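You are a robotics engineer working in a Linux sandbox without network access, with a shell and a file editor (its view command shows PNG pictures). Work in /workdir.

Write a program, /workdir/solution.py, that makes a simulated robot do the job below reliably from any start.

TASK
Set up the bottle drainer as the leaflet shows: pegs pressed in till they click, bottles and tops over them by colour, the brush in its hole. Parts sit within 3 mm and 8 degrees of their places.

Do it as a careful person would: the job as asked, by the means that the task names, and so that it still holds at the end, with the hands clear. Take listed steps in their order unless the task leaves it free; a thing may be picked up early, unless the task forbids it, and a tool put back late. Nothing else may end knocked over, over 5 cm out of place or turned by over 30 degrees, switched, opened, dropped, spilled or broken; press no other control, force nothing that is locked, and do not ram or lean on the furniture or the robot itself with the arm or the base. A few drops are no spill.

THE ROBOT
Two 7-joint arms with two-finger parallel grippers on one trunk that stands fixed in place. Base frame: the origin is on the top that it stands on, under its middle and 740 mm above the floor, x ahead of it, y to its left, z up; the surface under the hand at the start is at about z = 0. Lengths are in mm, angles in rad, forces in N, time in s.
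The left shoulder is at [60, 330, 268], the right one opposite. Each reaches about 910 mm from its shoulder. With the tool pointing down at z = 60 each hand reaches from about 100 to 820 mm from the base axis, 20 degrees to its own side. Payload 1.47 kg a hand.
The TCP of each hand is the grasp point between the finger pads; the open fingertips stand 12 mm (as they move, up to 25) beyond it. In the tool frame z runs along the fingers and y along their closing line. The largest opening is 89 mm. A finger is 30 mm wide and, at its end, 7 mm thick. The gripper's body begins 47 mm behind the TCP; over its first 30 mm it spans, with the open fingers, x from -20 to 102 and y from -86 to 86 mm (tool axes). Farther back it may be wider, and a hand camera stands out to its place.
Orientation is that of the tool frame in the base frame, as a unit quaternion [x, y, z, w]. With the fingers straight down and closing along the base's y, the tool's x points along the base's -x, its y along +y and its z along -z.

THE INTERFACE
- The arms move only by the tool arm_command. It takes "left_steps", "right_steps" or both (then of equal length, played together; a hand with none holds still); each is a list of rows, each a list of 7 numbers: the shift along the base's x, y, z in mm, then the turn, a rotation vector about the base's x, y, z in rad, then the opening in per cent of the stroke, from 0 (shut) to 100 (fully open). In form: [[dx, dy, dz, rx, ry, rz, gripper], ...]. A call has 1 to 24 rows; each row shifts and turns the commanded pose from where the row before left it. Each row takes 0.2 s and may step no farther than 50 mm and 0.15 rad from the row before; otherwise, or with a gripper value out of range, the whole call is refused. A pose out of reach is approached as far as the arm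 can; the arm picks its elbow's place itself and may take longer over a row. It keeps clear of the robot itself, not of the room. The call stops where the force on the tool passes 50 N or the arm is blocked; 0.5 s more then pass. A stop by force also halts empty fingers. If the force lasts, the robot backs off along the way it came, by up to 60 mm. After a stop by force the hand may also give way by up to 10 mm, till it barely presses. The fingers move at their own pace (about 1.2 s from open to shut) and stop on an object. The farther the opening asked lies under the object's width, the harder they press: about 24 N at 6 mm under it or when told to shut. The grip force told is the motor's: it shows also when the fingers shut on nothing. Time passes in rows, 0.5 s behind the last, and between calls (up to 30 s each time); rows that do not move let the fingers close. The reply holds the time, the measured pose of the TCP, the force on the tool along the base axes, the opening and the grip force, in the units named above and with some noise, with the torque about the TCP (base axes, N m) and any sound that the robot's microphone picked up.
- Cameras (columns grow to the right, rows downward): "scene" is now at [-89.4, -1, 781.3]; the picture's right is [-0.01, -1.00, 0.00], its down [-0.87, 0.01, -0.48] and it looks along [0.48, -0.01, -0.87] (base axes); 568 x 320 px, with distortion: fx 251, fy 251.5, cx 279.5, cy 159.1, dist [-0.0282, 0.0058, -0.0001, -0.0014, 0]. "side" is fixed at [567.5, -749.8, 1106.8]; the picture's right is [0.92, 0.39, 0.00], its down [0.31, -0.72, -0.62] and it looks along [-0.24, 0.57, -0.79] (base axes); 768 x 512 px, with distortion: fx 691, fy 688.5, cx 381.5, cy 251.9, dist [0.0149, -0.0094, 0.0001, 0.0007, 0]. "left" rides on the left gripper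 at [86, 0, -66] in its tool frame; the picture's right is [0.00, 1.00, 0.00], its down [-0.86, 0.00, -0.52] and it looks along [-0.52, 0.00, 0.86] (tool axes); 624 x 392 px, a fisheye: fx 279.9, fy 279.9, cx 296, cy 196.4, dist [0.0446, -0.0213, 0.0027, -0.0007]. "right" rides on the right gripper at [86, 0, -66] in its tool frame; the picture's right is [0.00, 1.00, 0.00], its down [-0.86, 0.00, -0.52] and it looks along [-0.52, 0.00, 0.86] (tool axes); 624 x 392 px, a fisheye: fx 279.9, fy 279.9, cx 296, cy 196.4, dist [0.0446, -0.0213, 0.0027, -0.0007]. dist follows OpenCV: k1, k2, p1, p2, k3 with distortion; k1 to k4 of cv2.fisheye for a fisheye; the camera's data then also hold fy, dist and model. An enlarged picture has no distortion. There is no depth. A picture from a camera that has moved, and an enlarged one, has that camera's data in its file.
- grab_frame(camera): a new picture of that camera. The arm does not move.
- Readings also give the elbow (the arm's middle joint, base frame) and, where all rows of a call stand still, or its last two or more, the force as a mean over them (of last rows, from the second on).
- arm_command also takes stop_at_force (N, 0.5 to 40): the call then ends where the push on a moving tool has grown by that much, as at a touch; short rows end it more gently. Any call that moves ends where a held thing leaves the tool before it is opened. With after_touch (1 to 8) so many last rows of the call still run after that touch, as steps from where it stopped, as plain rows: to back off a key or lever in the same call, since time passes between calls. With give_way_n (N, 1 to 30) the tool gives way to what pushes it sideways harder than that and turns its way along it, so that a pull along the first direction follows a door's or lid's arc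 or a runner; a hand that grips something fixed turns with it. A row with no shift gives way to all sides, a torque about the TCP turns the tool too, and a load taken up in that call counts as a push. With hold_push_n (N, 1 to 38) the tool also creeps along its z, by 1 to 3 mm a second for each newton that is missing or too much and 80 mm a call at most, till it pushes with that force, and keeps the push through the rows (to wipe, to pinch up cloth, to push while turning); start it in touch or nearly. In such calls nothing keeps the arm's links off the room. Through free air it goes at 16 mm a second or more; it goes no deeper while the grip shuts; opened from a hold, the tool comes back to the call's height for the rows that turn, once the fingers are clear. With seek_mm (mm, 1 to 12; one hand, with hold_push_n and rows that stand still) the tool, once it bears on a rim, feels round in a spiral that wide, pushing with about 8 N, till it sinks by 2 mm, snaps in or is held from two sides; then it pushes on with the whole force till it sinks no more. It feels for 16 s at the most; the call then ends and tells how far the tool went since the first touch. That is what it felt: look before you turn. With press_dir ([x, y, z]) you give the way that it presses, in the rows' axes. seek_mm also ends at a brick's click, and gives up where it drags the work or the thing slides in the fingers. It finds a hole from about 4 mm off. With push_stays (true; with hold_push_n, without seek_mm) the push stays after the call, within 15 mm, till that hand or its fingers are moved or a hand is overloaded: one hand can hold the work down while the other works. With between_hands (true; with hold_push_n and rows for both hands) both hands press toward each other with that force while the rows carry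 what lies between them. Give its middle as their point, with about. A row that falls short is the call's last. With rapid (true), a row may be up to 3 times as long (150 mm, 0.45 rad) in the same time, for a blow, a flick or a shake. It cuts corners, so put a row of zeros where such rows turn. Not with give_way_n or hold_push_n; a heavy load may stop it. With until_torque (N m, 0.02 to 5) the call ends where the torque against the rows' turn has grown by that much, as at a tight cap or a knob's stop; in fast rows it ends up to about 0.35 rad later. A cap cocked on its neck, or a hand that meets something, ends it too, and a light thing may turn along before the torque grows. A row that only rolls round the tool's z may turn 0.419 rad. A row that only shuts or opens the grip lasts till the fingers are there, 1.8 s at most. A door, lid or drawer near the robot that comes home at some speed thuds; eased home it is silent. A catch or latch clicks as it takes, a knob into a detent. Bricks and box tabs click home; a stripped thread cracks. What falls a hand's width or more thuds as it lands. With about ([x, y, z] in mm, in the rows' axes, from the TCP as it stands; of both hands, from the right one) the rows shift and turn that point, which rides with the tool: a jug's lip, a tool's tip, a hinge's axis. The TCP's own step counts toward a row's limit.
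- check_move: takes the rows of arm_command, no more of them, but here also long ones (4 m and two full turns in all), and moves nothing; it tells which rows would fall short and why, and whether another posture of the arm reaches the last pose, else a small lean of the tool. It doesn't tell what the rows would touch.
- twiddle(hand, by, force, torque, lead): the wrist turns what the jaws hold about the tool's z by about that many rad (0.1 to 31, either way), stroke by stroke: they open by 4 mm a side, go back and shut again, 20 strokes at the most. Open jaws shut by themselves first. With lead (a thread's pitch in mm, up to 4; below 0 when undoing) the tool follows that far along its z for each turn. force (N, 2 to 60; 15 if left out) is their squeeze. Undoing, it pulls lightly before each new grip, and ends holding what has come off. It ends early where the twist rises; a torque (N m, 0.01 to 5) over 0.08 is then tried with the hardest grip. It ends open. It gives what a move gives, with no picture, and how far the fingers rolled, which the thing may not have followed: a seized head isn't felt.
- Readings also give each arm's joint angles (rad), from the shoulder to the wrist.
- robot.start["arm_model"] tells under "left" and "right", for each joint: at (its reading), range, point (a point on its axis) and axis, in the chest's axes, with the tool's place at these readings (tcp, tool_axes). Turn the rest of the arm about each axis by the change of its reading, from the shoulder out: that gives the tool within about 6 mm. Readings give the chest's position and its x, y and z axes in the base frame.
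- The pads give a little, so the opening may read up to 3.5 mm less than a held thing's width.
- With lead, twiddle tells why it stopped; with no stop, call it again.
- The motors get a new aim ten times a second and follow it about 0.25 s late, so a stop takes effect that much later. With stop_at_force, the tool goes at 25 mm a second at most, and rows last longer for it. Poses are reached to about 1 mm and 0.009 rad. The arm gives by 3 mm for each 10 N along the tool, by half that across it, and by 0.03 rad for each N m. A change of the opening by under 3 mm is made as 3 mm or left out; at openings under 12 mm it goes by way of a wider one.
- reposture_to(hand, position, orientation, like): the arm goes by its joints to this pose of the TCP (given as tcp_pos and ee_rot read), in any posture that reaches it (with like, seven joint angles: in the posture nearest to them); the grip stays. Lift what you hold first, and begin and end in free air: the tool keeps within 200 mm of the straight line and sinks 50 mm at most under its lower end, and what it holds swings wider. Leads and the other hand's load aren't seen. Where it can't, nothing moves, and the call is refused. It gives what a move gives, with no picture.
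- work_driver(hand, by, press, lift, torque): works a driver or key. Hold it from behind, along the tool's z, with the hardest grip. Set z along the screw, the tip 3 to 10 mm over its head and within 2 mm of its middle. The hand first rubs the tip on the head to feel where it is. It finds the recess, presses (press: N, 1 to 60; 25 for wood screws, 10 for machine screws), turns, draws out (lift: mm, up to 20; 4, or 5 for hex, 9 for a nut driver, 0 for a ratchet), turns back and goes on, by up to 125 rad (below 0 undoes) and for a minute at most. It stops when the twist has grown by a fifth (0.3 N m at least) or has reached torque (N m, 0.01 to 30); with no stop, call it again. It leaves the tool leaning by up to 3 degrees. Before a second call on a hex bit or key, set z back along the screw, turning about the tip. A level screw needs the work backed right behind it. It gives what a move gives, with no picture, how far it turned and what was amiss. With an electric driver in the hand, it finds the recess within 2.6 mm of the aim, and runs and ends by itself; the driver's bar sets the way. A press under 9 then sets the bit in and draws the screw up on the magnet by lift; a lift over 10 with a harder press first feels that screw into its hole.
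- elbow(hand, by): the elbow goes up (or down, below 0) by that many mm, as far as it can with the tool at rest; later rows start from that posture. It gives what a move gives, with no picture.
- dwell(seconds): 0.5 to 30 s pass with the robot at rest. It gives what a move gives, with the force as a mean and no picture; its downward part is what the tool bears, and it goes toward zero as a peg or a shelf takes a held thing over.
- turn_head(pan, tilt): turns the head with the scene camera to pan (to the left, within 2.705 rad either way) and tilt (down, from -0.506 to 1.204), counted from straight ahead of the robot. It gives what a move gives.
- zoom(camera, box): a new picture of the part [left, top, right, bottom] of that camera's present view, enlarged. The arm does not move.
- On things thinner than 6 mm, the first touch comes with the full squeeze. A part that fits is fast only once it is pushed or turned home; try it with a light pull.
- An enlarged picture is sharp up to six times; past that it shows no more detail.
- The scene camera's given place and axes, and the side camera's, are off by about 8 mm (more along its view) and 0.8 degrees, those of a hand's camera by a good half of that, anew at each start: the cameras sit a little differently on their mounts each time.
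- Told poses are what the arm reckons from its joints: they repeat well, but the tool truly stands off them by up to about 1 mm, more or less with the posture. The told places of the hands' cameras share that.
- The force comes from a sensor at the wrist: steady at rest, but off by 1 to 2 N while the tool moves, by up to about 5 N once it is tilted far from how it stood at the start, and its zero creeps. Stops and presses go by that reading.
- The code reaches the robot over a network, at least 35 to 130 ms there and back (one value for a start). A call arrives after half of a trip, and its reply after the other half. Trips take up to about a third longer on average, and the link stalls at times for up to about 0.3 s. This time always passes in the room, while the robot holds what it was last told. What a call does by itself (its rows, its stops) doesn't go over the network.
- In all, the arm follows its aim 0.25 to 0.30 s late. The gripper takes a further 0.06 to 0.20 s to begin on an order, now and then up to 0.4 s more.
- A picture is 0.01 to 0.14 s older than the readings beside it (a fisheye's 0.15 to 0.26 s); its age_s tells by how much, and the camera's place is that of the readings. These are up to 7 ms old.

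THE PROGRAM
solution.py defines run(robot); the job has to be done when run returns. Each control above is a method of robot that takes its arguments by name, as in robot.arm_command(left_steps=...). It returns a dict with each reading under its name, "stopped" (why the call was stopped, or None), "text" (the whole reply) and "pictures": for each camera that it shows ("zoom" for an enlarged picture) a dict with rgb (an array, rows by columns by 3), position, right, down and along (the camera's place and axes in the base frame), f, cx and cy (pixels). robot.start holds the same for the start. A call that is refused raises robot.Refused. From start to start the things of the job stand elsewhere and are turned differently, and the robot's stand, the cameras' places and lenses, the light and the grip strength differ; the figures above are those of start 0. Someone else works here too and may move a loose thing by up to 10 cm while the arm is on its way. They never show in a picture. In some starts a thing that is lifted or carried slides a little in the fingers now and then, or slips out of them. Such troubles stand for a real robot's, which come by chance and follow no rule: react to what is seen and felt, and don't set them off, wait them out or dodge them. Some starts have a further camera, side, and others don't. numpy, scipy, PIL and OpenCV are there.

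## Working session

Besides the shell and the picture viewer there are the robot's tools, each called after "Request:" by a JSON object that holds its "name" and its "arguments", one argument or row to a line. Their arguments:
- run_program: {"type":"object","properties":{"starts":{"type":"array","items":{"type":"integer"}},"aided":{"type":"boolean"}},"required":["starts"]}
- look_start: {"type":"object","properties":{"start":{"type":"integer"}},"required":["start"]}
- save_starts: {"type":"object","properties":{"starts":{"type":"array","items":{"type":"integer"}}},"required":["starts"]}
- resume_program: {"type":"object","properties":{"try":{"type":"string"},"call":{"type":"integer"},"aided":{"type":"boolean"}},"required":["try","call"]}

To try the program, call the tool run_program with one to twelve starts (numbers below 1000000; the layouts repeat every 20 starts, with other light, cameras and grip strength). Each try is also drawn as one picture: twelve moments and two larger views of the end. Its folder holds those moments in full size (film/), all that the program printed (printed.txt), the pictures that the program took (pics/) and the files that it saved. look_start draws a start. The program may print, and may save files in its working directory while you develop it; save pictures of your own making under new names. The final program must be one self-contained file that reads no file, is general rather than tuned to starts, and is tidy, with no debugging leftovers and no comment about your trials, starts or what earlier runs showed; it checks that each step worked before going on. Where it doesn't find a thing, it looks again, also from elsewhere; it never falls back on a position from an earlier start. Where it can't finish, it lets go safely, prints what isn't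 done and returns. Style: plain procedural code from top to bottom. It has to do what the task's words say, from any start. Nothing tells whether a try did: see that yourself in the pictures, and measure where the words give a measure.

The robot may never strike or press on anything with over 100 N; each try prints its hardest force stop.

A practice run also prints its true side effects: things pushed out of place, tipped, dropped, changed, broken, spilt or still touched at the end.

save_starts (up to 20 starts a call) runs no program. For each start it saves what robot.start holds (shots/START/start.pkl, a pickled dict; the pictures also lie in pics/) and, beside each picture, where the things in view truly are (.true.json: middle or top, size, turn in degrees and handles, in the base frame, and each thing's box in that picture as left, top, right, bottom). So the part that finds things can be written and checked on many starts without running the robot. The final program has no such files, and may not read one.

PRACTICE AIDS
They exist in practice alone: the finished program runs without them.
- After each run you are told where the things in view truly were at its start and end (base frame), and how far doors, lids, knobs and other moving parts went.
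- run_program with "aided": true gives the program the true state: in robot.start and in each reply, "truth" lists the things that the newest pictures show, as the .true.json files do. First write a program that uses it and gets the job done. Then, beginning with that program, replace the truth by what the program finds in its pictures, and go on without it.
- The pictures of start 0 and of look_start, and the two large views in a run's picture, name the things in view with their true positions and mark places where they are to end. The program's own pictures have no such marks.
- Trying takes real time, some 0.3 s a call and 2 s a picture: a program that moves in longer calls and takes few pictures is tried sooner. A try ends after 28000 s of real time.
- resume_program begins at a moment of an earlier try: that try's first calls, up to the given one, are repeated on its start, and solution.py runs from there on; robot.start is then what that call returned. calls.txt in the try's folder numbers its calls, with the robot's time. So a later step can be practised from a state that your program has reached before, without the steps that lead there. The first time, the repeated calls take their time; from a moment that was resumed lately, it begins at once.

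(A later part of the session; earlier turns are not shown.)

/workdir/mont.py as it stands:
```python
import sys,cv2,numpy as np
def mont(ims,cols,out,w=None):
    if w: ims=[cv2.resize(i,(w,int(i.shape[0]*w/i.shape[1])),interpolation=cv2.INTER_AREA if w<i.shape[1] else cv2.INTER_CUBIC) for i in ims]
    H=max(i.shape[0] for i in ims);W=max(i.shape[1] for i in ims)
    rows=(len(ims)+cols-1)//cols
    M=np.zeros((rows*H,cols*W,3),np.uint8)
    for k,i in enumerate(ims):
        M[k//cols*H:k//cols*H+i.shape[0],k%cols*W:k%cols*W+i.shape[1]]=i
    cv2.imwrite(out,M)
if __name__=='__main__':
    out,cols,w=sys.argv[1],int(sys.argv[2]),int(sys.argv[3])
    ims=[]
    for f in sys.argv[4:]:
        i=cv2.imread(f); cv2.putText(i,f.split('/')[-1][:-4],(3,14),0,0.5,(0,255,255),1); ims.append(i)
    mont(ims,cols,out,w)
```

```bash
cd /workdir && cat src/f_plan.py src/g_look.py
```

```text
# ---------------------------------------------------------------- room to move in

MAP_ORIGIN, MAP_SIZE = np.array([-400, -1100]), (2200, 1400)
HOVER = 125.0                                                       # how low a hand or its load stays between jobs
MARGINS = {1.0: 3.0, 2.5: 1.5, 5.0: 0.7, 10.0: 0.25, 20.0: 0.0}     # room beside the hand, and what it costs


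def height_map(margin, without=None):
    """The height of what stands at each millimetre of the table, every thing widened by margin."""
    shapes = [(400, [shoulder(hand)], 66) for hand in HANDS] + [(800, [np.zeros(3)], 45)]
    for part in parts_about():
        if part is not without:
            shapes += [(centre[2] + radius * norm(part["axis"][:2]) + 3 * abs(part["axis"][2]) + margin / 2,
                        [centre], radius)
                       for centre, radius in zip(*beads(part, 4))]
    if "base" in JOB:
        shapes.append((BASE_TOP, on_plate(JOB["base"], CORNERS["base"]), 0))
    if "tray" in JOB:
        rim = on_plate(JOB["tray"], CORNERS["tray"] * [0.98, 0.986, 1])
        shapes += [(TRAY_FLOOR, rim, 0)] + [(12, side, 2) for side in zip(rim, np.roll(rim, 1, 0))]
        shapes += [(hole[2], [on_plate(JOB["tray"], hole)], hole[3] + 6) for hole in HOLES["tray"]]
    if "leaflet" in JOB:
        corners = on_plate(JOB["leaflet"], CORNERS["leaflet"])
        for share in np.linspace(0, 1, 20):
            line = corners[:2] + share * (corners[:1:-1] - corners[:2])
            shapes.append((line[0, 2] + 10, [*line, *(corners[2:] + [60, 0, 0])], 12))
    heights = np.zeros(MAP_SIZE, np.float32)
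    for height, corners, radius in sorted(shapes, key=lambda shape: shape[0]):
        around = np.array([heading(angle) for angle in np.arange(24) * np.pi / 12]) * (radius + margin - 0.4)
        outline = ((np.array(corners)[:, None] + around)[..., :2] - MAP_ORIGIN).reshape(-1, 2)
        cv2.fillConvexPoly(heights, cv2.convexHull(np.round(8 * outline).astype(np.int32)), float(height), shift=3)
    return heights


def height_maps(without=None):
    return {margin: height_map(margin, without) for margin in MARGINS}


@functools.lru_cache
def gripper_points(width):
    """Points all over the gripper, in the tool's frame; those on the fingers lie closest together."""
    points = []
    for index, (low, high) in enumerate(gripper_boxes(width)):
        counts = np.ceil((high - low) / (2.5 if index < 6 else 11)).astype(int) + 1
        grid = np.stack(np.meshgrid(*map(np.linspace, low, high, counts)), -1).reshape(-1, 3)
        points.append(grid[np.any((grid == low) | (grid == high), axis=1)])
    return np.vstack(points)


def load_points(hand):
    """Points on a gripper and on what it holds, in the tool's frame."""
    held = ARMS[hand]["held"]
    return np.vstack([gripper_points(round(opening(hand)))] + ([bounds(held, 0)] if held else []))


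def depth_in(heights, points, tcp, axes):
    """How far the tool has to rise from a pose for its points to be clear of a height map."""
    places = points @ axes.T + tcp
    cells = np.clip(np.round(places[:, :2] - MAP_ORIGIN).astype(int), 0, np.array(MAP_SIZE[::-1]) - 1)
    return (heights[cells[:, 1], cells[:, 0]] - places[:, 2]).max()


def cramp(maps, points, tcp, axes):
    """The cost of a pose for want of room."""
    cost = np.inf
    for margin, heights in maps.items():
        if depth_in(heights, points, tcp, axes) > 0.4:
            break
        cost = MARGINS[margin]
    return cost


def hover_over(points, tcp, axes, level):
    """The place straight above tcp at which the lowest of the tool's points is at level."""
    return np.array([*tcp[:2], max(level - (points @ axes[2]).min(), tcp[2])])


# ---------------------------------------------------------------- getting about

PARKED = np.array([-0.09, -0.75, -0.85, 2.0, -0.55, 1.67, -2.6])


def any_posture(hand, tcp, axes, rise=0.0):
    """Joint angles, at rise above a pose, from which the arm gets down to it; or None."""
    if norm(tcp - 270 * axes[:, 2] - shoulder(hand)) > 720:
        return None
    for swing in (0, 0.7, -0.7, 1.4, -1.4):
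        q = posture(hand, tcp, axes, swing)
        q = None if q is None else inverse(hand, tcp + rise * UP, axes, q)
        if q is not None and forward(hand, q)[2][3, 2] > 300:
            return q
    return None


def way_to(hand, tcp, axes, q):
    """Poses from the present aim to a goal: straight if it is near, else as the joints would swing."""
    start, start_axes = ARMS[hand]["aim"]
    shares = np.linspace(0, 1, 13)
    if norm((tcp - start)[:2]) < 220 and abs(q - joints(hand))[[4, 6]].max() < 1.5:
        swung = [(start, start_axes)] * len(shares)
    else:
        swung = [forward(hand, joints(hand) + share * (q - joints(hand)))[:2] for share in shares]
    ends = [(start - swung[0][0], turn_between(swung[0][1], start_axes)),
            (tcp - swung[-1][0], turn_between(swung[-1][1], axes))]
    return [(place + (1 - share) * ends[0][0] + share * ends[1][0],
             turn((1 - share) * ends[0][1] + share * ends[1][1]) @ spin) for share, (place, spin) in zip(shares, swung)]


def travel(hand, tcp, axes, q, below=None):
    """Go up, across and down to a pose, in a posture from which the place below it can be reached."""
    park(other(hand))
    ARMS[hand]["parked"] = False
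    start, start_axes = ARMS[hand]["aim"]
    points, heights, way = load_points(hand), height_map(25), way_to(hand, tcp, axes, q)
    level = max(start[2], tcp[2], *(place[2] + depth_in(heights, points, place, spin) + 20 for place, spin in way))
    way = [(np.array([*place[:2], level]), spin) for place, spin in way]
    poses, onward = way[:1] + way + way[-1:] + [(tcp, axes)], [] if below is None else [(below, axes)]
    if level < 460 and in_reach(hand, poses + onward):
        if not command(hand, rows_through(hand, poses, 30 if ARMS[hand]["held"] else 45) + rest_rows(hand, 2)):
            raise Trouble(f"the {hand} arm was stopped on its way")
        return
    level = max(tcp[2], 230 + norm(points[points[:, 2] > 0]).max())
    move(hand, np.array([*start[:2], max(level, start[2])]))
    high = np.array([*tcp[:2], level])
    raised = inverse(hand, high, axes, q)
    reposture(hand, high, axes, q if raised is None else raised)
    if not (in_reach(hand, [(tcp, axes)] + onward) and move(hand, tcp, axes)):
        raise Trouble(f"the {hand} arm cannot get down there")


def park(hand):
    """Fold an arm back to its own side, out of the other's way and of the scene camera's view."""
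    if not ARMS[hand]["parked"]:
        tcp = ARMS[hand]["aim"][0]
        move(hand, np.array([*tcp[:2], max(tcp[2], 380)]), step=45)
        reposture(hand, np.array([120.0, SIDE[hand] * 690, 380]), tool_axes(-SIDE[hand] * 1.74), PARKED)
        ARMS[hand]["parked"] = True


# ---------------------------------------------------------------- choosing grasps

YAWS = np.arange(24) * np.pi / 12
HOLD_LOW = {"long peg": 45, "short peg": 17.5, "bottle": 66, "top": 5, "brush": 108}    # fingertips over the foot
HOLD_LYING = {"long peg": range(50, 92, 8), "short peg": np.arange(22, 37, 1.5), "bottle": range(60, 100, 10),
              "top": range(9, 22, 3), "brush": range(120, 146, 8)}                      # their low corner from it


def end_on(held):
    """Whether a part is held by its two ends."""
    return abs(held["axis"][1]) > 0.5


def finger_corners(width):
    return np.array([[-15, 0, fingertip(width)], [15, 0, fingertip(width)]])


def pinch(held):
    """The opening at which the pads meet a part that lies between them, and the length along which they do."""
    if end_on(held):
        return length(held["kind"]), 8.0
    heights = np.arange(0, length(held["kind"]), 0.5)
    line, radii = held["foot"] + heights[:, None] * held["axis"], radius_at(held["kind"], heights)
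    radii = radii[(abs(line[:, 0]) < 15) & (abs(line[:, 2] - fingertip(2 * radii) + 20) < 20)]
    return (2 * radii.max(), 0.5 * np.sum(radii > radii.max() - 0.3)) if len(radii) else (0.0, 0.0)


def standing_holds(kind):
    """Ways to have a standing part between the fingers, as (cost, the part in the tool's frame)."""
    width = 2 * PROFILES[kind][:, 1].max()
    for tilt in (0, 0.25, -0.25, 0.5, -0.5, 0.75, 1.0):
        axis, pad = tool_axes(0, tilt)[2], np.array([-9 * np.clip(2 * tilt, -1, 1), 0, fingertip(width) - 6])
        height = HOLD_LOW[kind] + ((pad - finger_corners(width)) @ axis).max()
        yield 1.5 * abs(tilt), dict(kind=kind, foot=pad - height * axis, axis=axis)


def lying_holds(kind, upright):
    """The same for a lying part; with upright, only those with which it can be stood up."""
    axis, level, spot = resting_poses(kind, True)[0]
    part, width = dict(kind=kind, foot=level * UP - spot * axis, axis=axis), 2 * PROFILES[kind][:, 1].max()
    if upright:
        ways = itertools.product((-0.66, -0.52, -0.4, 0.7, 0.84, 0.98, 1.12), (np.pi,), HOLD_LYING[kind])
    else:
        ways = itertools.product((1e-6, 0.35, -0.35, 0.7, -0.7), (0, np.pi), length(kind) * np.linspace(-0.6, 1.6, 45))
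    for tilt, yaw, along in ways:
        axes, place = tool_axes(yaw + np.pi * (tilt < 0), tilt), part["foot"] + along * axis
        place[2] = max(0.8, place[2] - 12)
        tcp = place - axes @ [-15 * np.sign(tilt), 0, fingertip(width)]
        yield 0.7 * abs(tilt) * (not upright), dict(seen_from(part, tcp, axes), up=axes[2])
    if kind == "short peg" and not upright:
        ways = [(0, aside) for aside in range(-12, 13, 3)] + [(0.4, -12), (0.7, -13), (-0.4, 12), (-0.7, 13)]
        for (tilt, aside), yaw in itertools.product(ways, (np.pi / 2, -np.pi / 2)):
            axes = tool_axes(yaw, tilt)
            corners = finger_corners(length(kind)) @ axes.T
            tcp = middle_of(part) - axes @ [aside, 0, fingertip(length(kind)) - 6]
            tcp[2] = 0.8 - corners[:, 2].min()
            yield 1 + abs(tilt) + 0.06 * abs(aside), dict(seen_from(part, tcp, axes), up=axes[2])


@functools.lru_cache
def grasps(kind, standing, upright):
    """The sound ways to take a part, as (cost, the part in the tool's frame with the opening to use), best first."""
    found = []
    for cost, held in standing_holds(kind) if standing else lying_holds(kind, upright):
        (span, touch), (centres, radii) = pinch(held), beads(held, 1.5)
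        if touch >= (7 if upright else 4) and (end_on(held) or min(gripper_gap(centres, span + 1) - radii) > -0.1):
            for gap, price in ((5, 0),) if standing else ((4.5, 0), (2.5, 0.3), (1.5, 1.2)):
                found.append((cost + price + 0.15 * max(11 - touch, 0), dict(held, span=span, open=span + 2 * gap)))
    return sorted(found, key=lambda grasp: grasp[0])


def frame(first, second):
    third = unit(np.cross(first, second))
    return np.column_stack([first, np.cross(third, first), third])


def line_up(held, goal, axes):
    """The tool's pose that puts a held part at a goal, turned as little as may be from axes."""
    axes = turn_onto(axes @ held["axis"], goal["axis"]) @ axes
    return goal["foot"] - axes @ held["foot"], axes


def placings(held, goal):
    """Poses of the tool at which a held part is at a goal, or as near above it as the fingers allow."""
    if stands(goal):
        own = frame(held["axis"], np.array([0.0, 1.0, 0.0])).T
        options = [frame(goal["axis"], heading(yaw)) @ own for yaw in YAWS]
    else:
        options = [frame(goal["axis"], UP) @ frame(held["axis"], held["up"]).T]
    tip = (finger_corners(held["span"]) @ options[0][2]).min() - (options[0] @ held["foot"])[2] + goal["foot"][2]
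    short = floor_height(middle_of(goal)) + 0.6 - tip
    if short > (7.5 if goal["colour"] == "peg" and stands(goal) else 2):
        return []
    return [(goal["foot"] - axes @ held["foot"] + max(short, 0) * UP, axes) for axes in options]


def easiest(hand, poses, maps, points, level, most=np.inf):
    """The roomiest and least twisted of some poses that the arm reaches, as (cost, tcp, axes, hover, joints)."""
    rated = []
    for tcp, axes in poses if most > 0 else []:
        cost = cramp(maps, points, tcp, axes)
        if cost < most:
            twist = np.arccos(np.clip(np.cross(UP, axes[:, 1]) @ heading(bearing(hand, tcp)), -1, 1))
            strain = norm((tcp - 270 * axes[:, 2] - shoulder(hand))[:2]) / 250 - 1.55
            bother = 0.2 * (np.sum(tool_pose(hand)[1] * axes) < 2.98) + 0.15 * ARMS[hand]["parked"]
            rated.append((cost + 0.06 * twist ** 2 + strain ** 4 + bother, tcp, axes))
    for cost, tcp, axes in sorted(rated, key=lambda option: option[0]):
        if cost < most and not any(hand == barred[0] and norm(tcp - barred[1]) < barred[3]
                                   and np.sum(axes * barred[2]) > 2.96 for barred in JOB["barred"]):
            hover = hover_over(points, tcp, axes, level)
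            q = any_posture(hand, tcp, axes, hover[2] - tcp[2])
            if q is not None:
                return cost, tcp, axes, hover, q
    return None


def best_plan(part, goal, maps):
    """The easiest way to bring a part to a goal with one hand, or None."""
    level, best = max(HOVER, beads(part)[0][:, 2].max() + 30), dict(cost=np.inf)
    for (cost, held), hand in itertools.product(grasps(part["kind"], stands(part), stands(goal)), HANDS):
        points = gripper_points(round(held["open"]))
        pick = easiest(hand, placings(held, part), maps, points, level, best["cost"] - cost)
        place = pick and easiest(hand, placings(held, goal), maps, points, HOVER, best["cost"] - cost - pick[0])
        if place:
            best = dict(cost=cost + pick[0] + place[0], hand=hand, held=held, pick=pick[1:], place=place[1:])
    return best if "hand" in best else None


def stations(part):
    """Clear places at which a part could be put down for another grasp."""
    spots = [middle_of(part) + 60 * heading(angle) for angle in YAWS[::6]] + [middle_of(part)]
    if part["colour"] == "peg" and "tray" in JOB:
        spots = list(on_plate(JOB["tray"], [(55, 60, 0), (-55, 60, 0), (28, -35, 0), (-28, -35, 0)])) + spots
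    heights, poses = height_map(8, part), resting_poses(part["kind"], part["colour"] == "peg" or not stands(part))
    for spot, (axis, level, height) in itertools.product(spots, poses[::max(len(poses) // 12, 1)]):
        floor = floor_height(spot)
        station = dict(part, foot=np.array([*spot[:2], floor + level]) - height * axis, axis=axis)
        corners = bounds(station, 0) * [1, 1, 0]
        if depth_in(heights, corners, floor * UP, np.eye(3)) < 0.5 and np.all(floor_height(corners) == floor):
            yield station


def relay_plan(part, goal, maps):
    """The easiest way to put a part down at a station from which it can be brought to its goal, or None."""
    best = None
    for index, station in enumerate(stations(part) if best_plan(part, part, maps) else []):
        if best and best["onward"] < 1.5 + index / 12:
            break
        onward = best_plan(station, goal, maps)
        plan = onward and (not best or onward["cost"] < best["onward"]) and best_plan(part, station, maps)
        if plan:
            best = dict(plan, onward=onward["cost"], station=station)
    return best


# ---------------------------------------------------------------- looking about

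SEARCH_PLACES = [(310, 320), (310, -280), (140, -200), (140, 200), (140, -480), (140, 480), (330, 0), (500, 400),
                 (500, -400), (330, 560), (330, -560), (480, 0)]


def arrive(hand, tcp, axes, q, below=None):
    """Travel to a pose and tell whether the arm got there; if not, that pose is not tried again."""
    held = ARMS[hand]["held"]
    try:
        travel(hand, tcp, axes, q, below)
    except Trouble:
        if held and not ARMS[hand]["held"]:
            raise
        JOB["barred"].append((hand, tcp if below is None else below, axes))
        return False
    return True


def look_from(hand, tcp, yaw):
    q = any_posture(hand, tcp, tool_axes(yaw))
    return q is not None and arrive(hand, tcp, tool_axes(yaw), q)


def hole_centre(pic, place):
    """The middle of the dark disc that an open hole of the base makes near a place, or None."""
    patch = level_grid(place, 14, 0.2, BASE_TOP)
    red = sample(pic, pic["rgb"][..., 0].astype(np.float32), patch)
    _, _, stats, centres = cv2.connectedComponentsWithStats((red < 0.62 * np.median(red)).astype(np.uint8))
    for (_, _, wide, high, area), centre in zip(stats[1:], centres[1:]):
        size = 0.4 * np.sqrt(area / np.pi)
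        if 9 < size < 17 and 0.2 * max(wide, high) < size + 1.2 and in_view(pic, patch).all():
            return patch[0, 0] + [*(0.2 * centre), 0]
    return None


def follow_plate(pic, kind, least=0.6):
    """Bring a known plate's pose up to date from a picture; tell whether it was seen."""
    plate = settle([pic], JOB[kind], PLATE_FREEDOM)
    if plate["score"] < 0.8:
        found = find_plate(pic, kind, JOB[kind]["foot"], 120)
        plate = found if found["score"] > plate["score"] + 0.03 else plate
    if plate["score"] > least:
        JOB[kind] = plate
    return plate["score"] > least


def view_scene():
    """The base and the leaflet as the head's camera sees them."""
    robot, bases, leaflets = JOB["robot"], [], []
    for hand in HANDS:
        park(hand)
    for pan, y in ((0, 0), (0.3, 200), (-0.3, -200)):
        robot.turn_head(pan=pan, tilt=1.065)
        JOB["lenses"]["scene"] = prepared("scene", robot.grab_frame(camera="scene")["pictures"]["scene"])
        middle = np.array([300.0, y, 0])
        bases.append(find_plate(photo("scene", box_corners(middle, [260, 220, 0])), "base", middle, 200))
        leaflets.append(find_leaflet(JOB["lenses"]["scene"]))
        if min(bases[-1]["score"], leaflets[-1]["score"]) > 0.75:
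            break
    return [max(plates, key=lambda plate: plate["score"]) for plates in (bases, leaflets)]


def calibrate(hand):
    """Fit a hand camera's mount, and the base, to the holes as seen from four sides; tell whether they agree."""
    seen = []
    for along, height, yaw in ((70, 300, -1.8), (-50, 200, -0.6), (50, 200, 0.6), (-70, 300, 1.8)):
        if look_from(hand, on_plate(JOB["base"], [along, 0, height]), bearing(hand, JOB["base"]["foot"]) + yaw):
            pic = photo(hand, on_plate(JOB["base"], CORNERS["base"]), 12)
            follow_plate(pic, "base", 0.4)
            centres = [(hole, hole_centre(pic, on_plate(JOB["base"], hole))) for hole in HOLES["base"]]
            seen += [(pic, hole, project(pic, centre)) for hole, centre in centres if centre is not None]
    if len(seen) < 16:
        return False

    def base_at(x):
        return dict(JOB["base"], foot=np.array([*x[6:8], 0]), axis=heading(x[8]))

    def misfit(x):
        return np.ravel([(at_height(mounted(pic, x), pixel, BASE_TOP) - on_plate(base_at(x), hole))[:2]
                         for pic, hole, pixel in seen])

    fit = least_squares(misfit, [*ARMS[hand]["fix"], *JOB["base"]["foot"][:2], azimuth(JOB["base"]["axis"])],
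                        x_scale=[1, 1, 1, 0.003, 0.003, 0.003, 1, 1, 0.003], loss="soft_l1", f_scale=0.3)
    if fit.fun.std() > 0.45:
        return False
    ARMS[hand]["fix"], JOB["base"] = fit.x[:6], base_at(fit.x)
    note_wood(mounted(seen[0][0], fit.x), JOB["base"])
    return True


def forget(part):
    JOB["loose"] = [known for known in JOB["loose"] if known is not part]


def two_views(place, side, points):
    """Pictures of some points around a place from two directions, as near as may be to side(hand)."""
    for hand in sorted(HANDS, key=lambda hand: norm(place - shoulder(hand)) + 120 * ARMS[hand]["parked"]):
        pics = []
        for yaw in side(hand) + np.array([0.6, -0.6, -1.5, 1.5, 2.4, -2.4]):
            if look_from(hand, np.array([*place[:2], 320]) + 100 * heading(yaw), yaw):
                pics.append(photo(hand, points))
            if len(pics) == 2:
                return pics
    return []


def look_at(place, aside=0.0):
    """Bring what is known about the things around a place up to date."""
    ring = [place + 25 * UP + 170 * heading(angle) for angle in YAWS]
    pics = two_views(place, lambda hand: bearing(hand, place) + aside, ring)
    if not pics:
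        return
    for kind in ("base", "tray"):
        if kind in JOB and norm(JOB[kind]["foot"] - place) < 110:
            follow_plate(pics[0], kind)
    for part in list(JOB["loose"]):
        if all(unhidden(pic, beads(part)[0], part).mean() > 0.7 and len(visible_outline(pic, part)[0]) > 20
               for pic in pics):
            forget(part)
            part = fit_part(pics, part, 1)
            if part["score"] > 0.55:
                JOB["loose"].append(part)
    find_parts(pics, place, 190)
    pegs = [middle_of(part) for part in JOB["loose"] if part["colour"] == "peg" and norm(part["foot"] - place) < 220]
    if pegs and "tray" not in JOB:
        tray = max((find_plate(pic, "tray", np.mean(pegs, axis=0), 120) for pic in pics), key=lambda t: t["score"])
        if tray["score"] > 0.6:
            JOB["tray"] = tray


def search(rounds):
    """Look for the missing parts: first where one went missing, then all over the table, round after round."""
    hints, JOB["hints"] = JOB["hints"], []
    for aside in (0, 1.6, -1.6)[:rounds]:
        for index, place in enumerate(hints + SEARCH_PLACES):
            if index == len(hints) + 2 and "tray" in JOB and ("short peg", "peg") in missing_sorts():
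                look_at(on_plate(JOB["tray"], [0, -50, 0]), aside)
            if missing_sorts():
                look_at(np.array([*place[:2], 0.0]), aside)


def survey():
    """Find the base, the leaflet and all parts, and get both hand cameras calibrated."""
    JOB["base"], JOB["leaflet"] = view_scene()
    rough = JOB["base"]["foot"]
    for hand in ("right", "left"):
        if not any(calibrate(hand) for _ in range(3)):
            raise Trouble(f"the {hand} camera does not make out the base's holes")
    if norm(JOB["base"]["foot"] - rough) < 30:
        JOB["leaflet"]["foot"] = JOB["leaflet"]["foot"] + JOB["base"]["foot"] - rough
    search(2)
```

```bash
cd /workdir && cat src/h_hands.py src/i_job.py; cat src/x_dbg.py src/x_res.py
```

```text
# ---------------------------------------------------------------- taking and setting down

def clear_above(hover, axes, points):
    """The place at or over hover at which the tool's points are well above all things near them."""
    return hover + max(depth_in(height_map(12), points, hover, axes) + 12, 0) * UP


def come_over(hand, tcp, axes, hover, q):
    """Bring an empty hand, wide open so that its camera sees between the fingers, over a pose."""
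    set_opening(hand, STROKE)
    if not arrive(hand, clear_above(hover, axes, gripper_points(STROKE)), axes, q, tcp):
        raise Trouble(f"the {hand} hand does not get over that place")


def trim(hand, tcp, axes, point):
    """Take out the arm's slack, so that a point of the tool stands right over where it is at a pose."""
    for _ in range(5):
        now, now_axes = tool_pose(hand)
        error, lean = (tcp + axes @ point - now - now_axes @ point) * [1, 1, 0], turn_between(now_axes, axes)
        if norm(error) < 0.35 and norm(lean) < 0.008:
            break
        command(hand, [[*(0.9 * error - 0.7 * np.cross(lean, axes @ point)), *(0.7 * lean), ARMS[hand]["grip"]]])


def descend(hand, tcp, axes, point=np.zeros(3)):
    """Go to over a pose and gently down to it; tell whether nothing was in the way."""
    move(hand, np.array([*tcp[:2], ARMS[hand]["aim"][0][2]]), axes)
    if not move(hand, tcp + 12 * UP, step=20, stop_at_force=4):
        return False
    trim(hand, tcp, axes, point)
    return move(hand, np.array([*ARMS[hand]["aim"][0][:2], tcp[2]]), step=2, stop_at_force=4)


def rise(hand):
    tcp, axes = ARMS[hand]["aim"]
    points = load_points(hand) if ARMS[hand]["held"] else gripper_points(STROKE)
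    top = clear_above(hover_over(points, tcp, axes, HOVER), axes, points)
    low = tcp + min(24, top[2] - tcp[2]) * UP
    rows = rows_through(hand, [(low, axes)], 8)
    command(hand, rows + [[*((top - low) / 6), *rows[0][3:]]] * 6)


def feel_down(hand, tcp, axes, limit):
    """Step down to a little under a pose, giving way to side forces.

    It ends at a click, where the push passes limit(height over the pose), or before the fingers touch down.
    """
    come_to_rest(hand)
    zero, JOB["clicked"] = force(hand), False
    lowest_tcp = max(floor_height(tcp) + 0.8 - (finger_corners(opening(hand)) @ axes[2]).min(), tcp[2] - 7)
    for _ in range(45):
        (now, now_axes), load = tool_pose(hand), force(hand) - zero
        if JOB["clicked"] or load[2] > limit(now[2] - tcp[2]) or now[2] < lowest_tcp + 0.7:
            break
        aside = 0.5 * load[:2] * (norm(load[:2]) > 0.8)
        if not command(hand, [[*aside, -1.5, *(0.7 * turn_between(now_axes, axes)), ARMS[hand]["grip"]]]):
            break
    return tool_pose(hand)[0][2] - tcp[2]


def grip(hand, part, tcp, axes, width):
    """Go down to a pose and shut the fingers on a part."""
    set_opening(hand, width)
    if not descend(hand, tcp, axes):
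        JOB["barred"].append((hand, tcp, axes))
        raise Trouble(f"the fingers met something on their way to the {part['kind']}")
    set_opening(hand, 0)
    held = seen_from(part, *tool_pose(hand))
    if not -4.5 < opening(hand) - span(held) < 2.5:
        set_opening(hand, width)
        raise Trouble(f"the fingers did not shut on the {part['kind']}")
    axis = unit(held["axis"] * ([0, 1, 0] if end_on(held) else [1, 0, 1]))
    ARMS[hand]["held"] = dict(held, axis=axis, foot=middle_of(held) * [1, 0, 1] - axis * length(part["kind"]) / 2,
                              lifted=True, axes=axes, home=part, width=opening(hand), open=width)


def take(part, plan):
    """Pick a part up as planned, after a close look; tell whether it was near enough to the plan's place."""
    hand, (tcp, axes, hover, q) = plan["hand"], plan["pick"]
    come_over(hand, tcp, axes, hover, q)
    pic = photo(hand, bounds(part, 40))
    forget(part)
    JOB["hints"].insert(0, middle_of(part))
    seen = fit_part([pic], part, 0.3)
    if seen["score"] < 0.5:
        raise Trouble(f"the {part['kind']} is not where it was")
    if "tray" in JOB and over_plate(JOB["tray"], middle_of(seen)) and not stands(seen):
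        JOB["tray"] = settle([pic], JOB["tray"], PLATE_FREEDOM / 4, 4)
    if max(norm(seen["foot"] - part["foot"]), norm(middle_of(seen) - middle_of(part))) > 3:
        JOB["loose"].append(seen)
        JOB["hints"].pop(0)
        return False
    spin = turn([0, 0, 0 if stands(part) else azimuth(seen["axis"]) - azimuth(part["axis"])])
    grip(hand, seen, middle_of(seen) + spin @ (tcp - middle_of(part)), spin @ axes, plan["width"])
    rise(hand)
    JOB["hints"].pop(0)
    return True


def follow_held(hand, pic):
    """Bring the pose of the held part, which may have slid or swung in the fingers, up to date from a picture."""
    tcp, axes = pic["tool"]
    part = carried(ARMS[hand]["held"], tcp, axes)
    lever = middle_of(part) - (tcp + 12 * axes[:, 2])
    freedom = np.array([[*(0.7 * axes[:, 0]), 0, 0, 0], [*(0.3 * axes[:, 1]), 0, 0, 0], [*(2 * axes[:, 2]), 0, 0, 0],
                        [0, 0, 5, 0, 0, 0], 0.02 * np.r_[np.cross(axes[:, 1], lever), axes[:, 1]]])
    seen = settle([pic], part, freedom)
    if seen["score"] > 0.5:
        ARMS[hand]["held"] = seen_from(seen, tcp, axes)


def carry_over(hand, goal):
    """Bring the held part over a goal, turned so that the hand has room there."""
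    held, maps = ARMS[hand]["held"], height_maps()
    for _ in range(5):
        place = easiest(hand, placings(held, goal), maps, gripper_points(held["open"]), HOVER)
        if not place:
            break
        _, tcp, axes, hover, q = place
        points = load_points(hand)
        if arrive(hand, clear_above(hover_over(points, hover, axes, HOVER), axes, points), axes, q, tcp):
            return
    raise Trouble(f"the {held['kind']} cannot be carried there")


def lower(hand, goal, press=False):
    """Lower the held part onto or into a goal; give the height that it stays short of it."""
    tcp, axes = line_up(ARMS[hand]["held"], goal, ARMS[hand]["aim"][1])
    entry = SUNK.get(goal["kind"], 0) * stands(goal)
    if not descend(hand, tcp + (entry + 3) * UP, axes, ARMS[hand]["held"]["foot"]):
        return tool_pose(hand)[0][2] - tcp[2]
    trim(hand, tcp, axes, ARMS[hand]["held"]["foot"])
    return feel_down(hand, tcp, axes, lambda short: 32 if press and short < 12 else 7 if entry else 2.5)


def let_go(hand):
    """Ease the push, open the fingers and rise; give the part where it was left."""
    held = ARMS[hand]["held"]
    move(hand, *tool_pose(hand))
    part = carried({key: held[key] for key in ("kind", "colour", "foot", "axis")}, *tool_pose(hand))
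    ARMS[hand]["held"] = None
    set_opening(hand, held["open"])
    rise(hand)
    set_opening(hand, STROKE)
    return part


def put_down(hand, goal):
    """Put the held part down at a free place."""
    carry_over(hand, goal)
    follow_held(hand, photo(hand, bounds(carried(ARMS[hand]["held"], *tool_pose(hand)), 12)))
    lower(hand, goal)
    JOB["loose"].append(dict(let_go(hand), score=1.0))


# ---------------------------------------------------------------- the leaflet's steps

def name_of(slot):
    kind, colour, hole, _ = SLOTS[slot]
    return f"{kind} in hole {hole + 1}" if colour == "peg" else f"{colour} {kind}"


def check_base(hand):
    """Look whether the base is still where it was, and how a held part sits; tell whether the base is."""
    before, held = on_plate(JOB["base"], CORNERS["base"]), ARMS[hand]["held"]
    pic = photo(hand, before)
    if not follow_plate(pic, "base", 0.65):
        for yaw in bearing(hand, JOB["base"]["foot"]) + np.array([0, 1.5, -1.5]):
            if look_from(hand, JOB["base"]["foot"] + 340 * UP + 60 * heading(yaw), yaw) and follow_plate(
                    photo(hand, box_corners(JOB["base"]["foot"], [230, 230, 0])), "base", 0.55):
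                return None
        raise Trouble("the base is not to be seen")
    if held:
        follow_held(hand, photo(hand, bounds(carried(held, *tool_pose(hand)), 12)))
    return pic if norm(on_plate(JOB["base"], CORNERS["base"]) - before).max() < 8 else None


def press_home(slot):
    """Press with shut fingertips on a peg that stands in its hole; tell whether it is home."""
    goal, maps = seated(slot), height_maps()
    height = length(goal["kind"]) + fingertip(0)
    poses = [(goal["foot"] + height * UP, tool_axes(yaw)) for yaw in YAWS]
    options = [(easiest(hand, poses, maps, gripper_points(0), HOVER + 20), hand) for hand in HANDS]
    options = [(pose[0], hand, pose[1:]) for pose, hand in options if pose]
    if not options:
        raise Trouble("no hand gets at the peg from above")
    _, hand, (tcp, axes, hover, q) = min(options, key=lambda option: option[:2])
    come_over(hand, tcp, axes, hover, q)
    if not check_base(hand):
        return False
    tcp, zero = seated(slot)["foot"] + height * UP, force(hand)
    set_opening(hand, 0)
    if not descend(hand, tcp + 14 * UP, axes):
        raise Trouble("the fingertips met something over the peg")
    short = feel_down(hand, tcp, axes, lambda short: 40)
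    push = (force(hand) - zero)[2]
    move(hand, *tool_pose(hand))
    rise(hand)
    if short < -3 and push < 5:
        JOB["started"] = False
        JOB["hints"].insert(0, tcp)
        raise Trouble("the peg does not stand in its hole")
    return JOB["clicked"] or short < 1.2


def misplaced(slots):
    """Those of some slots whose parts are not seen at their places; a part seen beside its place is loose again."""
    places = [seated(slot)["foot"] for slot in slots] + [JOB["base"]["foot"]]
    pics = two_views(np.mean(places, axis=0), lambda hand: azimuth(JOB["base"]["axis"]) - np.pi / 2,
                     np.vstack([on_plate(JOB["base"], CORNERS["base"])] + [bounds(seated(slot), 5) for slot in slots]))
    if not pics or not follow_plate(pics[0], "base"):
        raise Trouble("the base is not to be seen")
    JOB["base"], wrong = settle(pics, JOB["base"], PLATE_FREEDOM), []
    for slot in slots:
        goal = seated(slot)
        seen = settle(pics, goal, np.diag([5, 5, 2, 0.03, 0.03, 0]))
        entry = SUNK.get(goal["kind"], length(goal["kind"]) / 2)
        off = seen["foot"] + entry * seen["axis"] - goal["foot"] - entry * UP
        if seen["score"] < 0.5:
            JOB["hints"].append(goal["foot"])
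        elif norm(off[:2]) > 2.2 or abs(off[2]) > 4 or seen["axis"][2] < np.cos(0.1):
            JOB["loose"].append(seen)
        else:
            continue
        wrong.append(slot)
    return wrong


def install(hand, slot):
    """Bring the held part to its place on the base; tell whether it is done with."""
    kind, press = SLOTS[slot][0], SLOTS[slot][1] == "peg"
    for miss in [np.zeros(3)] * 3 + [1.3 * heading(angle) for angle in np.arange(6) * 2 * np.pi / 3 + [0, 0, 0, 1, 1, 1]]:
        carry_over(hand, seated(slot))
        pic = check_base(hand)
        if not pic:
            continue
        goal = seated(slot)
        hole = hole_centre(pic, goal["foot"]) if kind in SUNK else None
        if hole is not None and norm((hole - goal["foot"])[:2]) < 2:
            goal["foot"][:2] = hole[:2]
        short = lower(hand, dict(goal, foot=goal["foot"] + miss), press)
        if press and (JOB["clicked"] or short < 9):
            let_go(hand)
            JOB["started"] = True
            return JOB["clicked"]
        if not press and short < (12 if kind == "brush" else 5):
            let_go(hand)
            return not misplaced([slot])
        rise(hand)
    raise Trouble(f"the {kind} does not go into its place")


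def fetch(slot):
    """Take up a part for a slot and give the hand that holds it; or do a step toward that and give None."""
    if not any((part["kind"], part["colour"]) == SLOTS[slot][:2] for part in JOB["loose"]) or JOB["hints"]:
        search(3)
    parts = [part for part in JOB["loose"] if (part["kind"], part["colour"]) == SLOTS[slot][:2]]
    if not parts:
        raise Trouble(f"no {SLOTS[slot][0]} is to be seen")
    for planner in (best_plan, relay_plan):
        plans = [(part, planner(part, seated(slot), height_maps(part))) for part in parts]
        plans = [(plan["cost"] + 5 * (not stands(part)), part, plan) for part, plan in plans if plan]
        if plans:
            _, part, plan = min(plans, key=lambda option: option[0])
            if not take(part, plan):
                return None
            if "station" not in plan:
                return plan["hand"]
            return put_down(plan["hand"], plan["station"])
    JOB["barred"] = []
    raise Trouble(f"there is no way to take the {SLOTS[slot][0]}")


def recover():
    """After trouble: put a held part back, and get the hands up."""
    for hand, arm in ARMS.items():
        try:
            if not arm["parked"]:
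                rise(hand)
            if arm["held"]:
                put_down(hand, arm["held"]["home"])
        except Trouble as trouble:
            print("While recovering:", trouble)


def fill(slot):
    """Do one step of the leaflet; tell whether it worked."""
    JOB["barred"], JOB["started"] = [], False
    for _ in range(14):
        try:
            if JOB["started"]:
                done = press_home(slot)
            else:
                hand = fetch(slot)
                done = hand and install(hand, slot)
        except Trouble as trouble:
            print(f"{name_of(slot)}: {trouble}")
            recover()
            continue
        if done:
            JOB["filled"].append(slot)
            return True
    return False


def run(robot):
    wake(robot)
    try:
        survey()
        for slot in range(len(SLOTS)):
            if not fill(slot):
                break
    except Trouble as trouble:
        print("Stopped:", trouble)
    for hand in HANDS:
        park(hand)
    undone = [name_of(slot) for slot in range(len(SLOTS)) if slot not in JOB["filled"]]
    print("Not done: " + ", ".join(undone) if undone else "The drainer is set up.")


import pickle,time
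np.set_printoptions(precision=1,suppress=True,linewidth=200)
DBG={'n':0,'pics':[]}
_print=print;LOG=open('log.txt','w',buffering=1)
def print(*a,**k): _print(*a,**k,file=LOG)
def now_(): return '%5.0f'%JOB['reading']['time']
def brief(t):
    if isinstance(t,dict) and 'kind' in t: return '%s %s m%s a%s s%.2f'%(t.get('colour','')[:2],t['kind'],middle_of(t).round(1),(t['axis']*100).round(),t.get('score',0))
    if isinstance(t,np.ndarray) and t.shape==(3,3): return 'yaw%.0f/t%.0f'%(np.degrees(azimuth(np.cross(UP,t[:,1]))),np.degrees(np.arctan2(t[2,0],-t[2,2])))
    if isinstance(t,dict): return '{}'
    if isinstance(t,(list,tuple)): return '('+','.join(brief(x) for x in t)+')'
    if isinstance(t,float): return '%.1f'%t
    return str(t)
def trace(name,args=True,res=True):
    f=globals()[name]
    def g(*a,**k):
        try: r=f(*a,**k)
        except Trouble as e: print(now_(),name,brief(a) if args else '','RAISED',e);raise
        print(now_(),name,brief(a) if args else '','->',brief(r) if res else '');return r
    globals()[name]=g
_verdict=verdict
def verdict(h,p):
    t=_verdict(h,p)
    if 'short' in t: print(now_(),'verdict',t[:400].replace('\n',' | '))
    return t
_photo=photo
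def photo(*a,**k):
    p=_photo(*a,**k);DBG['n']+=1
    st={k:JOB[k] for k in('base','tray','leaflet','loose','filled','wood') if k in JOB}
    q={k:v for k,v in p.items() if k!='rgb'};q['png']=cv2.imencode('.png',p['rgb'])[1]
    pickle.dump((q,st),open('p%03d.pkl'%DBG['n'],'wb'));print(now_(),'photo',DBG['n'],a[0]);return p
_take=take_reply
def take_reply(h,r):
    if r.get('heard') or r.get('stopped'): print('%5.0f'%r['time'],'  !',r.get('heard'),str(r['stopped'])[:90],np.array(r[h+'_tcp_pos']),np.array(r[h+'_force']))
    return _take(h,r)
_lsq=least_squares
def least_squares(*a,**k):
    s=_lsq(*a,**k);print('calib n',len(s.fun)//2,'std %.2f'%s.fun.std(),s.x[:3],s.x[3:6]*1000);return s
_look=look_at
def look_at(*a):
    _look(*a);print(now_(),'look_at',brief(a),'missing',missing_sorts())
for n_ in('reposture','find_plate','find_leaflet'): trace(n_)
for n_ in('take','grip','lower','let_go','press_home','misplaced','install','fill','descend'): trace(n_)
def truth_near(p):
    T=[t for t in JOB['reading'].get('truth',[]) if 'centre' in t and p['kind'].split()[-1] in t['name']]
    if not T: return ''
    t=min(T,key=lambda t:norm(middle_of(p)-t['centre']));return 'TRUE d%s tilt%s z%s'%(np.array(t['centre'])-middle_of(p),t.get('tilt'),t.get('foot_top_z'))
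_fh=follow_held
def follow_held(h,pic):
    a=ARMS[h]['held'];_fh(h,pic);b=ARMS[h]['held'];command(h,rest_rows(h,2))
    print(now_(),'held',a['kind'],'foot',a['foot'],'->',b['foot'],'dax',(b['axis']-a['axis'])*100,'s%.2f'%b.get('score',0),'same' if a is b else '',truth_near(carried(b,*tool_pose(h))))
_fd=feel_down
def feel_down(h,tcp,axes,limit):
    global command
    c=command;L=[]
    def cc(*a,**k):
        r=c(*a,**k);L.append('%.1f:%.0f,%.0f,%.0f'%(tool_pose(h)[0][2]-tcp[2],*force(h)));return r
    command=cc
    try: return _fd(h,tcp,axes,limit)
    finally: command=c;print(now_(),'feel',*L,'dxy',(tool_pose(h)[0]-tcp)[:2],'CLICK' if JOB['clicked'] else '')
_fp=follow_plate
def follow_plate(pic,kind,*a):
    r=_fp(pic,kind,*a);print('      ',brief(JOB[kind]));return r
_bp=take
def take(part,plan):
    print(now_(),'PLAN',brief(part),plan['hand'],'cost %.1f w%.0f'%(plan['cost'],plan['width']),'pick',brief(plan['pick'][:2]),'place',brief(plan['place'][:2]),'station '+brief(plan['station']) if 'station' in plan else '');return _bp(part,plan)
_settle=settle
def settle(pics,t,f,*a):
    r=_settle(pics,t,f,*a)
    if len(f)==6 and f[3,3]==0.03: print('     check',brief(r),'off',middle_of(r)-middle_of(t),truth_near(r))
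    return r


def resume(robot,s,run=None,n=None):
    S=pickle.load(open(f'/workdir/shots/{s%20}/start.pkl','rb'))
    class R0: start=dict(S,**{k:v for k,v in robot.start.items() if k not in('pictures',)})
    wake(R0);JOB['robot']=robot
    for h in HANDS: ARMS[h]['grip']=min(100,opening(h)/STROKE*100)
    if run:
        q,st=pickle.load(open(f'/workdir/runs/{run}/p{n:03d}.pkl','rb'));JOB.update(st)
        fx=[l for l in open(f'/workdir/runs/{run}/log.txt') if l.startswith('calib')][:2]
        for h,l in zip(('right','left'),fx):
            v=np.array(l[l.index('['):].replace('[',' ').replace(']',' ').split(),float);ARMS[h]['fix']=v*[1,1,1,.001,.001,.001]
        for h in HANDS: ARMS[h]['parked']=abs(abs(tool_pose(h)[0][1])-690)<5
def save(name,p): cv2.imwrite(name+'.png',p['rgb'][...,::-1])
```

```bash
cd /workdir; cat dev.py ed.py t11.py lg.sh build.sh; ls runs/ ; ls runs/016* | head -30; nproc
```

```text
import json,glob,pickle,sys
exec(''.join(open(f).read() for f in sorted(glob.glob('/workdir/src/[a-w]_*.py'))))
from mont import mont
np.set_printoptions(precision=2,suppress=True,linewidth=200)
def load(f):
    f=f[:-4] if f.endswith('.png') else f
    c={k:(np.array(v,float) if isinstance(v,list) else v) for k,v in json.load(open(f+'.json')).items()}
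    c['rgb']=cv2.imread(f+'.png')[...,::-1].copy();c['axes']=np.c_[c['right'],c['down'],c['along']];return c
def truth(s):
    T={}
    for f in glob.glob(f'/workdir/shots/{s%20}/pics/*.true.json'):
        for t in json.load(open(f))['things']: T[(t['name'],tuple(t.get('centre',[0])))]=t
    return list(T.values())
def things(name,T): return [t for t in T if t['name']==name]
def plane_view(pic,o,u,v,ur,vr,step,grid=10):
    U,V=np.meshgrid(np.arange(ur[0],ur[1],step),np.arange(vr[1],vr[0],-step))
    im=sample(pic,pic['rgb'],o+U[...,None]*u+V[...,None]*v)[...,::-1].copy();ov=im.copy()
    for a in range(int(np.ceil(ur[0]/grid))*grid,int(ur[1]),grid):
        x=int(round((a-ur[0])/step));cv2.line(ov,(x,0),(x,9999),(255,255,0),1)
        if a%(2*grid)==0:cv2.putText(im,str(a),(x,10),0,.35,(0,0,255));cv2.putText(ov,str(a),(x,10),0,.35,(0,0,255))
    for a in range(int(np.ceil(vr[0]/grid))*grid,int(vr[1]),grid):
        y=int(round((vr[1]-a)/step));cv2.line(ov,(0,y),(9999,y),(255,255,0),1);cv2.putText(im,str(a),(0,y),0,.35,(0,0,255));cv2.putText(ov,str(a),(0,y),0,.35,(0,0,255))
    return cv2.addWeighted(im,.75,ov,.25,0)
KIND={'long peg':'long peg','short peg':'short peg','teat brush':'brush'}
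def kind_of(n): return KIND.get(n) or ('bottle' if 'baby' in n else 'top' if 'bottle top' in n else None)
def true_part(t,h=0):
    k=kind_of(t['name']);a=UP if t['tilt']<45 else heading(h);c=np.array(t['centre'],float)
    if t['tilt']<45:c[2]=t['foot_top_z'][0]+length(k)/2
    return dict(kind=k,colour=t['name'].split()[0] if k in('bottle','top') else None,foot=c-a*length(k)/2,axis=a)
def draw(pic,things_,scale=1,crop=None):
    im=cv2.resize(pic['rgb'][...,::-1],None,fx=scale,fy=scale,interpolation=cv2.INTER_CUBIC);al=[]
    for t in things_:
        px=(project(pic,visible_outline(pic,t)[0])+.5)*scale-.5;al.append(px)
        for u in px:cv2.circle(im,tuple((u*16).astype(int).tolist()),20,(255,255,0),-1,cv2.LINE_AA,4)
    if crop:
        al=np.vstack(al);c=(al.min(0)+al.max(0))/2;r=int((al.max(0)-al.min(0)).max()/2+crop);im=cv2.getRectSubPix(im,(2*r,2*r),tuple(c.tolist()))
    return im
def data(pat='01[23]_*'):
    for f in sorted(glob.glob(f'/workdir/runs/{pat}/d.pkl')):yield f.split('/')[-2],pickle.load(open(f,'rb'))
def fresh(name=None,D=None):
    JOB.clear();JOB.update(loose=[],filled=[],wood={})
    if name:
        JOB['wood']={k:v[1:] for k,v in pickle.load(open(f'/workdir/runs/{name}/ref.pkl','rb')).items()}
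        for v in D.values():
            if isinstance(v,dict) and 'tool' in v:v.update(width=89,held=None)
def true_plate(t,kind): return dict(kind=kind,foot=np.array([*t['centre'][:2],0.]),axis=heading(np.radians(t['yaw'])))
def yaw_of(p): return np.degrees(np.arctan2(p['axis'][1],p['axis'][0]))
def offline(s):
    class R0: start=pickle.load(open(f'/workdir/shots/{s%20}/start.pkl','rb'))
    wake(R0);T=truth(s);JOB['base']=true_plate(things('drainer base',T)[0],'base')
    L=things('drainer leaflet',T)
    if L:JOB['leaflet']=true_plate(L[0],'leaflet');JOB['leaflet']['foot'][0]-=96
    lp=things('long peg',T);tr=dict(kind='tray',foot=np.r_[np.mean([t['centre'][:2] for t in lp],0),0],axis=heading(np.radians(lp[0]['yaw'])));tr['foot']=on_plate(tr,[0,-10,0]);JOB['tray']=tr
    return T
def tilt_of(R): return np.degrees(np.arctan2(R[2,0],-R[2,2]))

def snap(run,n,state=True):
    q,st=pickle.load(open(glob.glob(f'/workdir/runs/{run}*/p{n:03d}.pkl')[0] if '/' not in run else f'{run}/p{n:03d}.pkl','rb'));q['rgb']=cv2.imdecode(q.pop('png'),1)
    if state: JOB.clear();JOB.update(st)
    return q
def brief(t): return '%s %s m%s a%s s%.2f'%(t.get('colour','')[:2],t['kind'],middle_of(t).round(1),(t['axis']*100).round(),t.get('score',0))
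def sub(p,*pairs):
    p='/workdir/src/'+p;s=open(p).read()
    for a,b in zip(pairs[::2],pairs[1::2]):
        assert s.count(a)==1,(p,a,s.count(a))
        s=s.replace(a,b)
    open(p,'w').write(s)
def between(p,a,b,new):
    p='/workdir/src/'+p;s=open(p).read();i=s.index(a);j=s.index(b,i) if b else len(s);open(p,'w').write(s[:i]+new+s[j:])
from dev import *
import time,collections
np.random.seed(int(sys.argv[1]));C=collections.Counter();cases=[];ims=[]
for s,(tr,P) in pickle.load(open('tmp/lying.pkl','rb')).items(): cases+=[(s,seen_from(p,tr['foot'],plate_axes(tr))) for p in P]
cases+=[(s%20,None) for s in range(int(sys.argv[2]))]
for s,q in cases:
    T=offline(s);JOB['loose']=[true_part(t) for t in T if kind_of(t['name']) in('brush','bottle','top')];JOB['filled']=[0,1,2,3];real=q is not None
    while q is None:
        a=heading(np.random.rand()*6.28);m=np.array([np.random.uniform(-90,90),np.random.uniform(-130,-25),10.9]);q=dict(kind='short peg',colour='peg',foot=m-20*a,axis=a);c,r=beads(q,1)
        if min((norm(c[:,None,:2]-HOLES['tray'][:,:2])-r[:,None]-11.2).min(),(np.array([96,136])-abs(c[:,:2])-r[:,None]).min())<0:q=None
    q['foot'][2]=10.9;p=carried(q,JOB['tray']['foot'],plate_axes(JOB['tray']))
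    JOB['loose'].append(p);t0=time.time();M=height_maps(p);pl=best_plan(p,seated(4),M);k='direct'
    if not pl:pl=best_plan(p,p,M);k='relay' if pl else 'none'
    C[k]+=1
    if real or k=='none':print(s,k,middle_of(q)[:2].round(),round(yaw_of(q)),pl and '%s t%d span%d open%d room%.1f'%(pl['hand'],tilt_of(pl['pick'][1]),pl['held']['span'],pl['held']['open'],cramp(M,gripper_points(pl['held']['open']),*pl['pick'][:2])),'%.1fs'%(time.time()-t0),flush=True)
print(C)
#!/bin/bash
# lg.sh RUN : terse summary of each start's log
for d in /workdir/runs/$1*; do echo "== $(basename $d) $(tail -1 $d/log.txt | cut -c1-150)"; grep -E "^[a-zA-Z]" $d/log.txt | grep -vE "^calib|^The drainer|^Not done" | cut -c1-150 | uniq -c | head -${2:-8}; grep -E " ! " $d/log.txt | grep -v "snap None" | cut -c1-170 | head -${2:-8}; done
#!/bin/bash
cd /workdir; cat src/[a-w]_*.py "$@" > solution.py; python3 -m py_compile solution.py
002_start0
003_start1
003_start13
003_start2
003_start3
003_start4
003_start5
003_start6
003_start7
003_start8
003_start9
004_start0
005_start0
006_start0
006_start4
007_start0
008_start0
009_start0
010_start0
011_start0
012_start1001
012_start1002
013_start1003
013_start1005
013_start1009
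013_start1013
013_start1015
013_start1019
014_start0
014_start19
014_start3
015_start2
016_start0
016_start2
016_start3
016_start4
017_start3
018_start3
019_start3
runs/016_start0:
calls.txt
film
film.png
log.txt
p001.pkl
p002.pkl
p003.pkl
p004.pkl
p005.pkl
p006.pkl
p007.pkl
p008.pkl
p009.pkl
p010.pkl
p011.pkl
p012.pkl
p013.pkl
p014.pkl
p015.pkl
p016.pkl
p017.pkl
p018.pkl
p019.pkl
p020.pkl
p021.pkl
p022.pkl
p023.pkl
p024.pkl
p025.pkl
2
```

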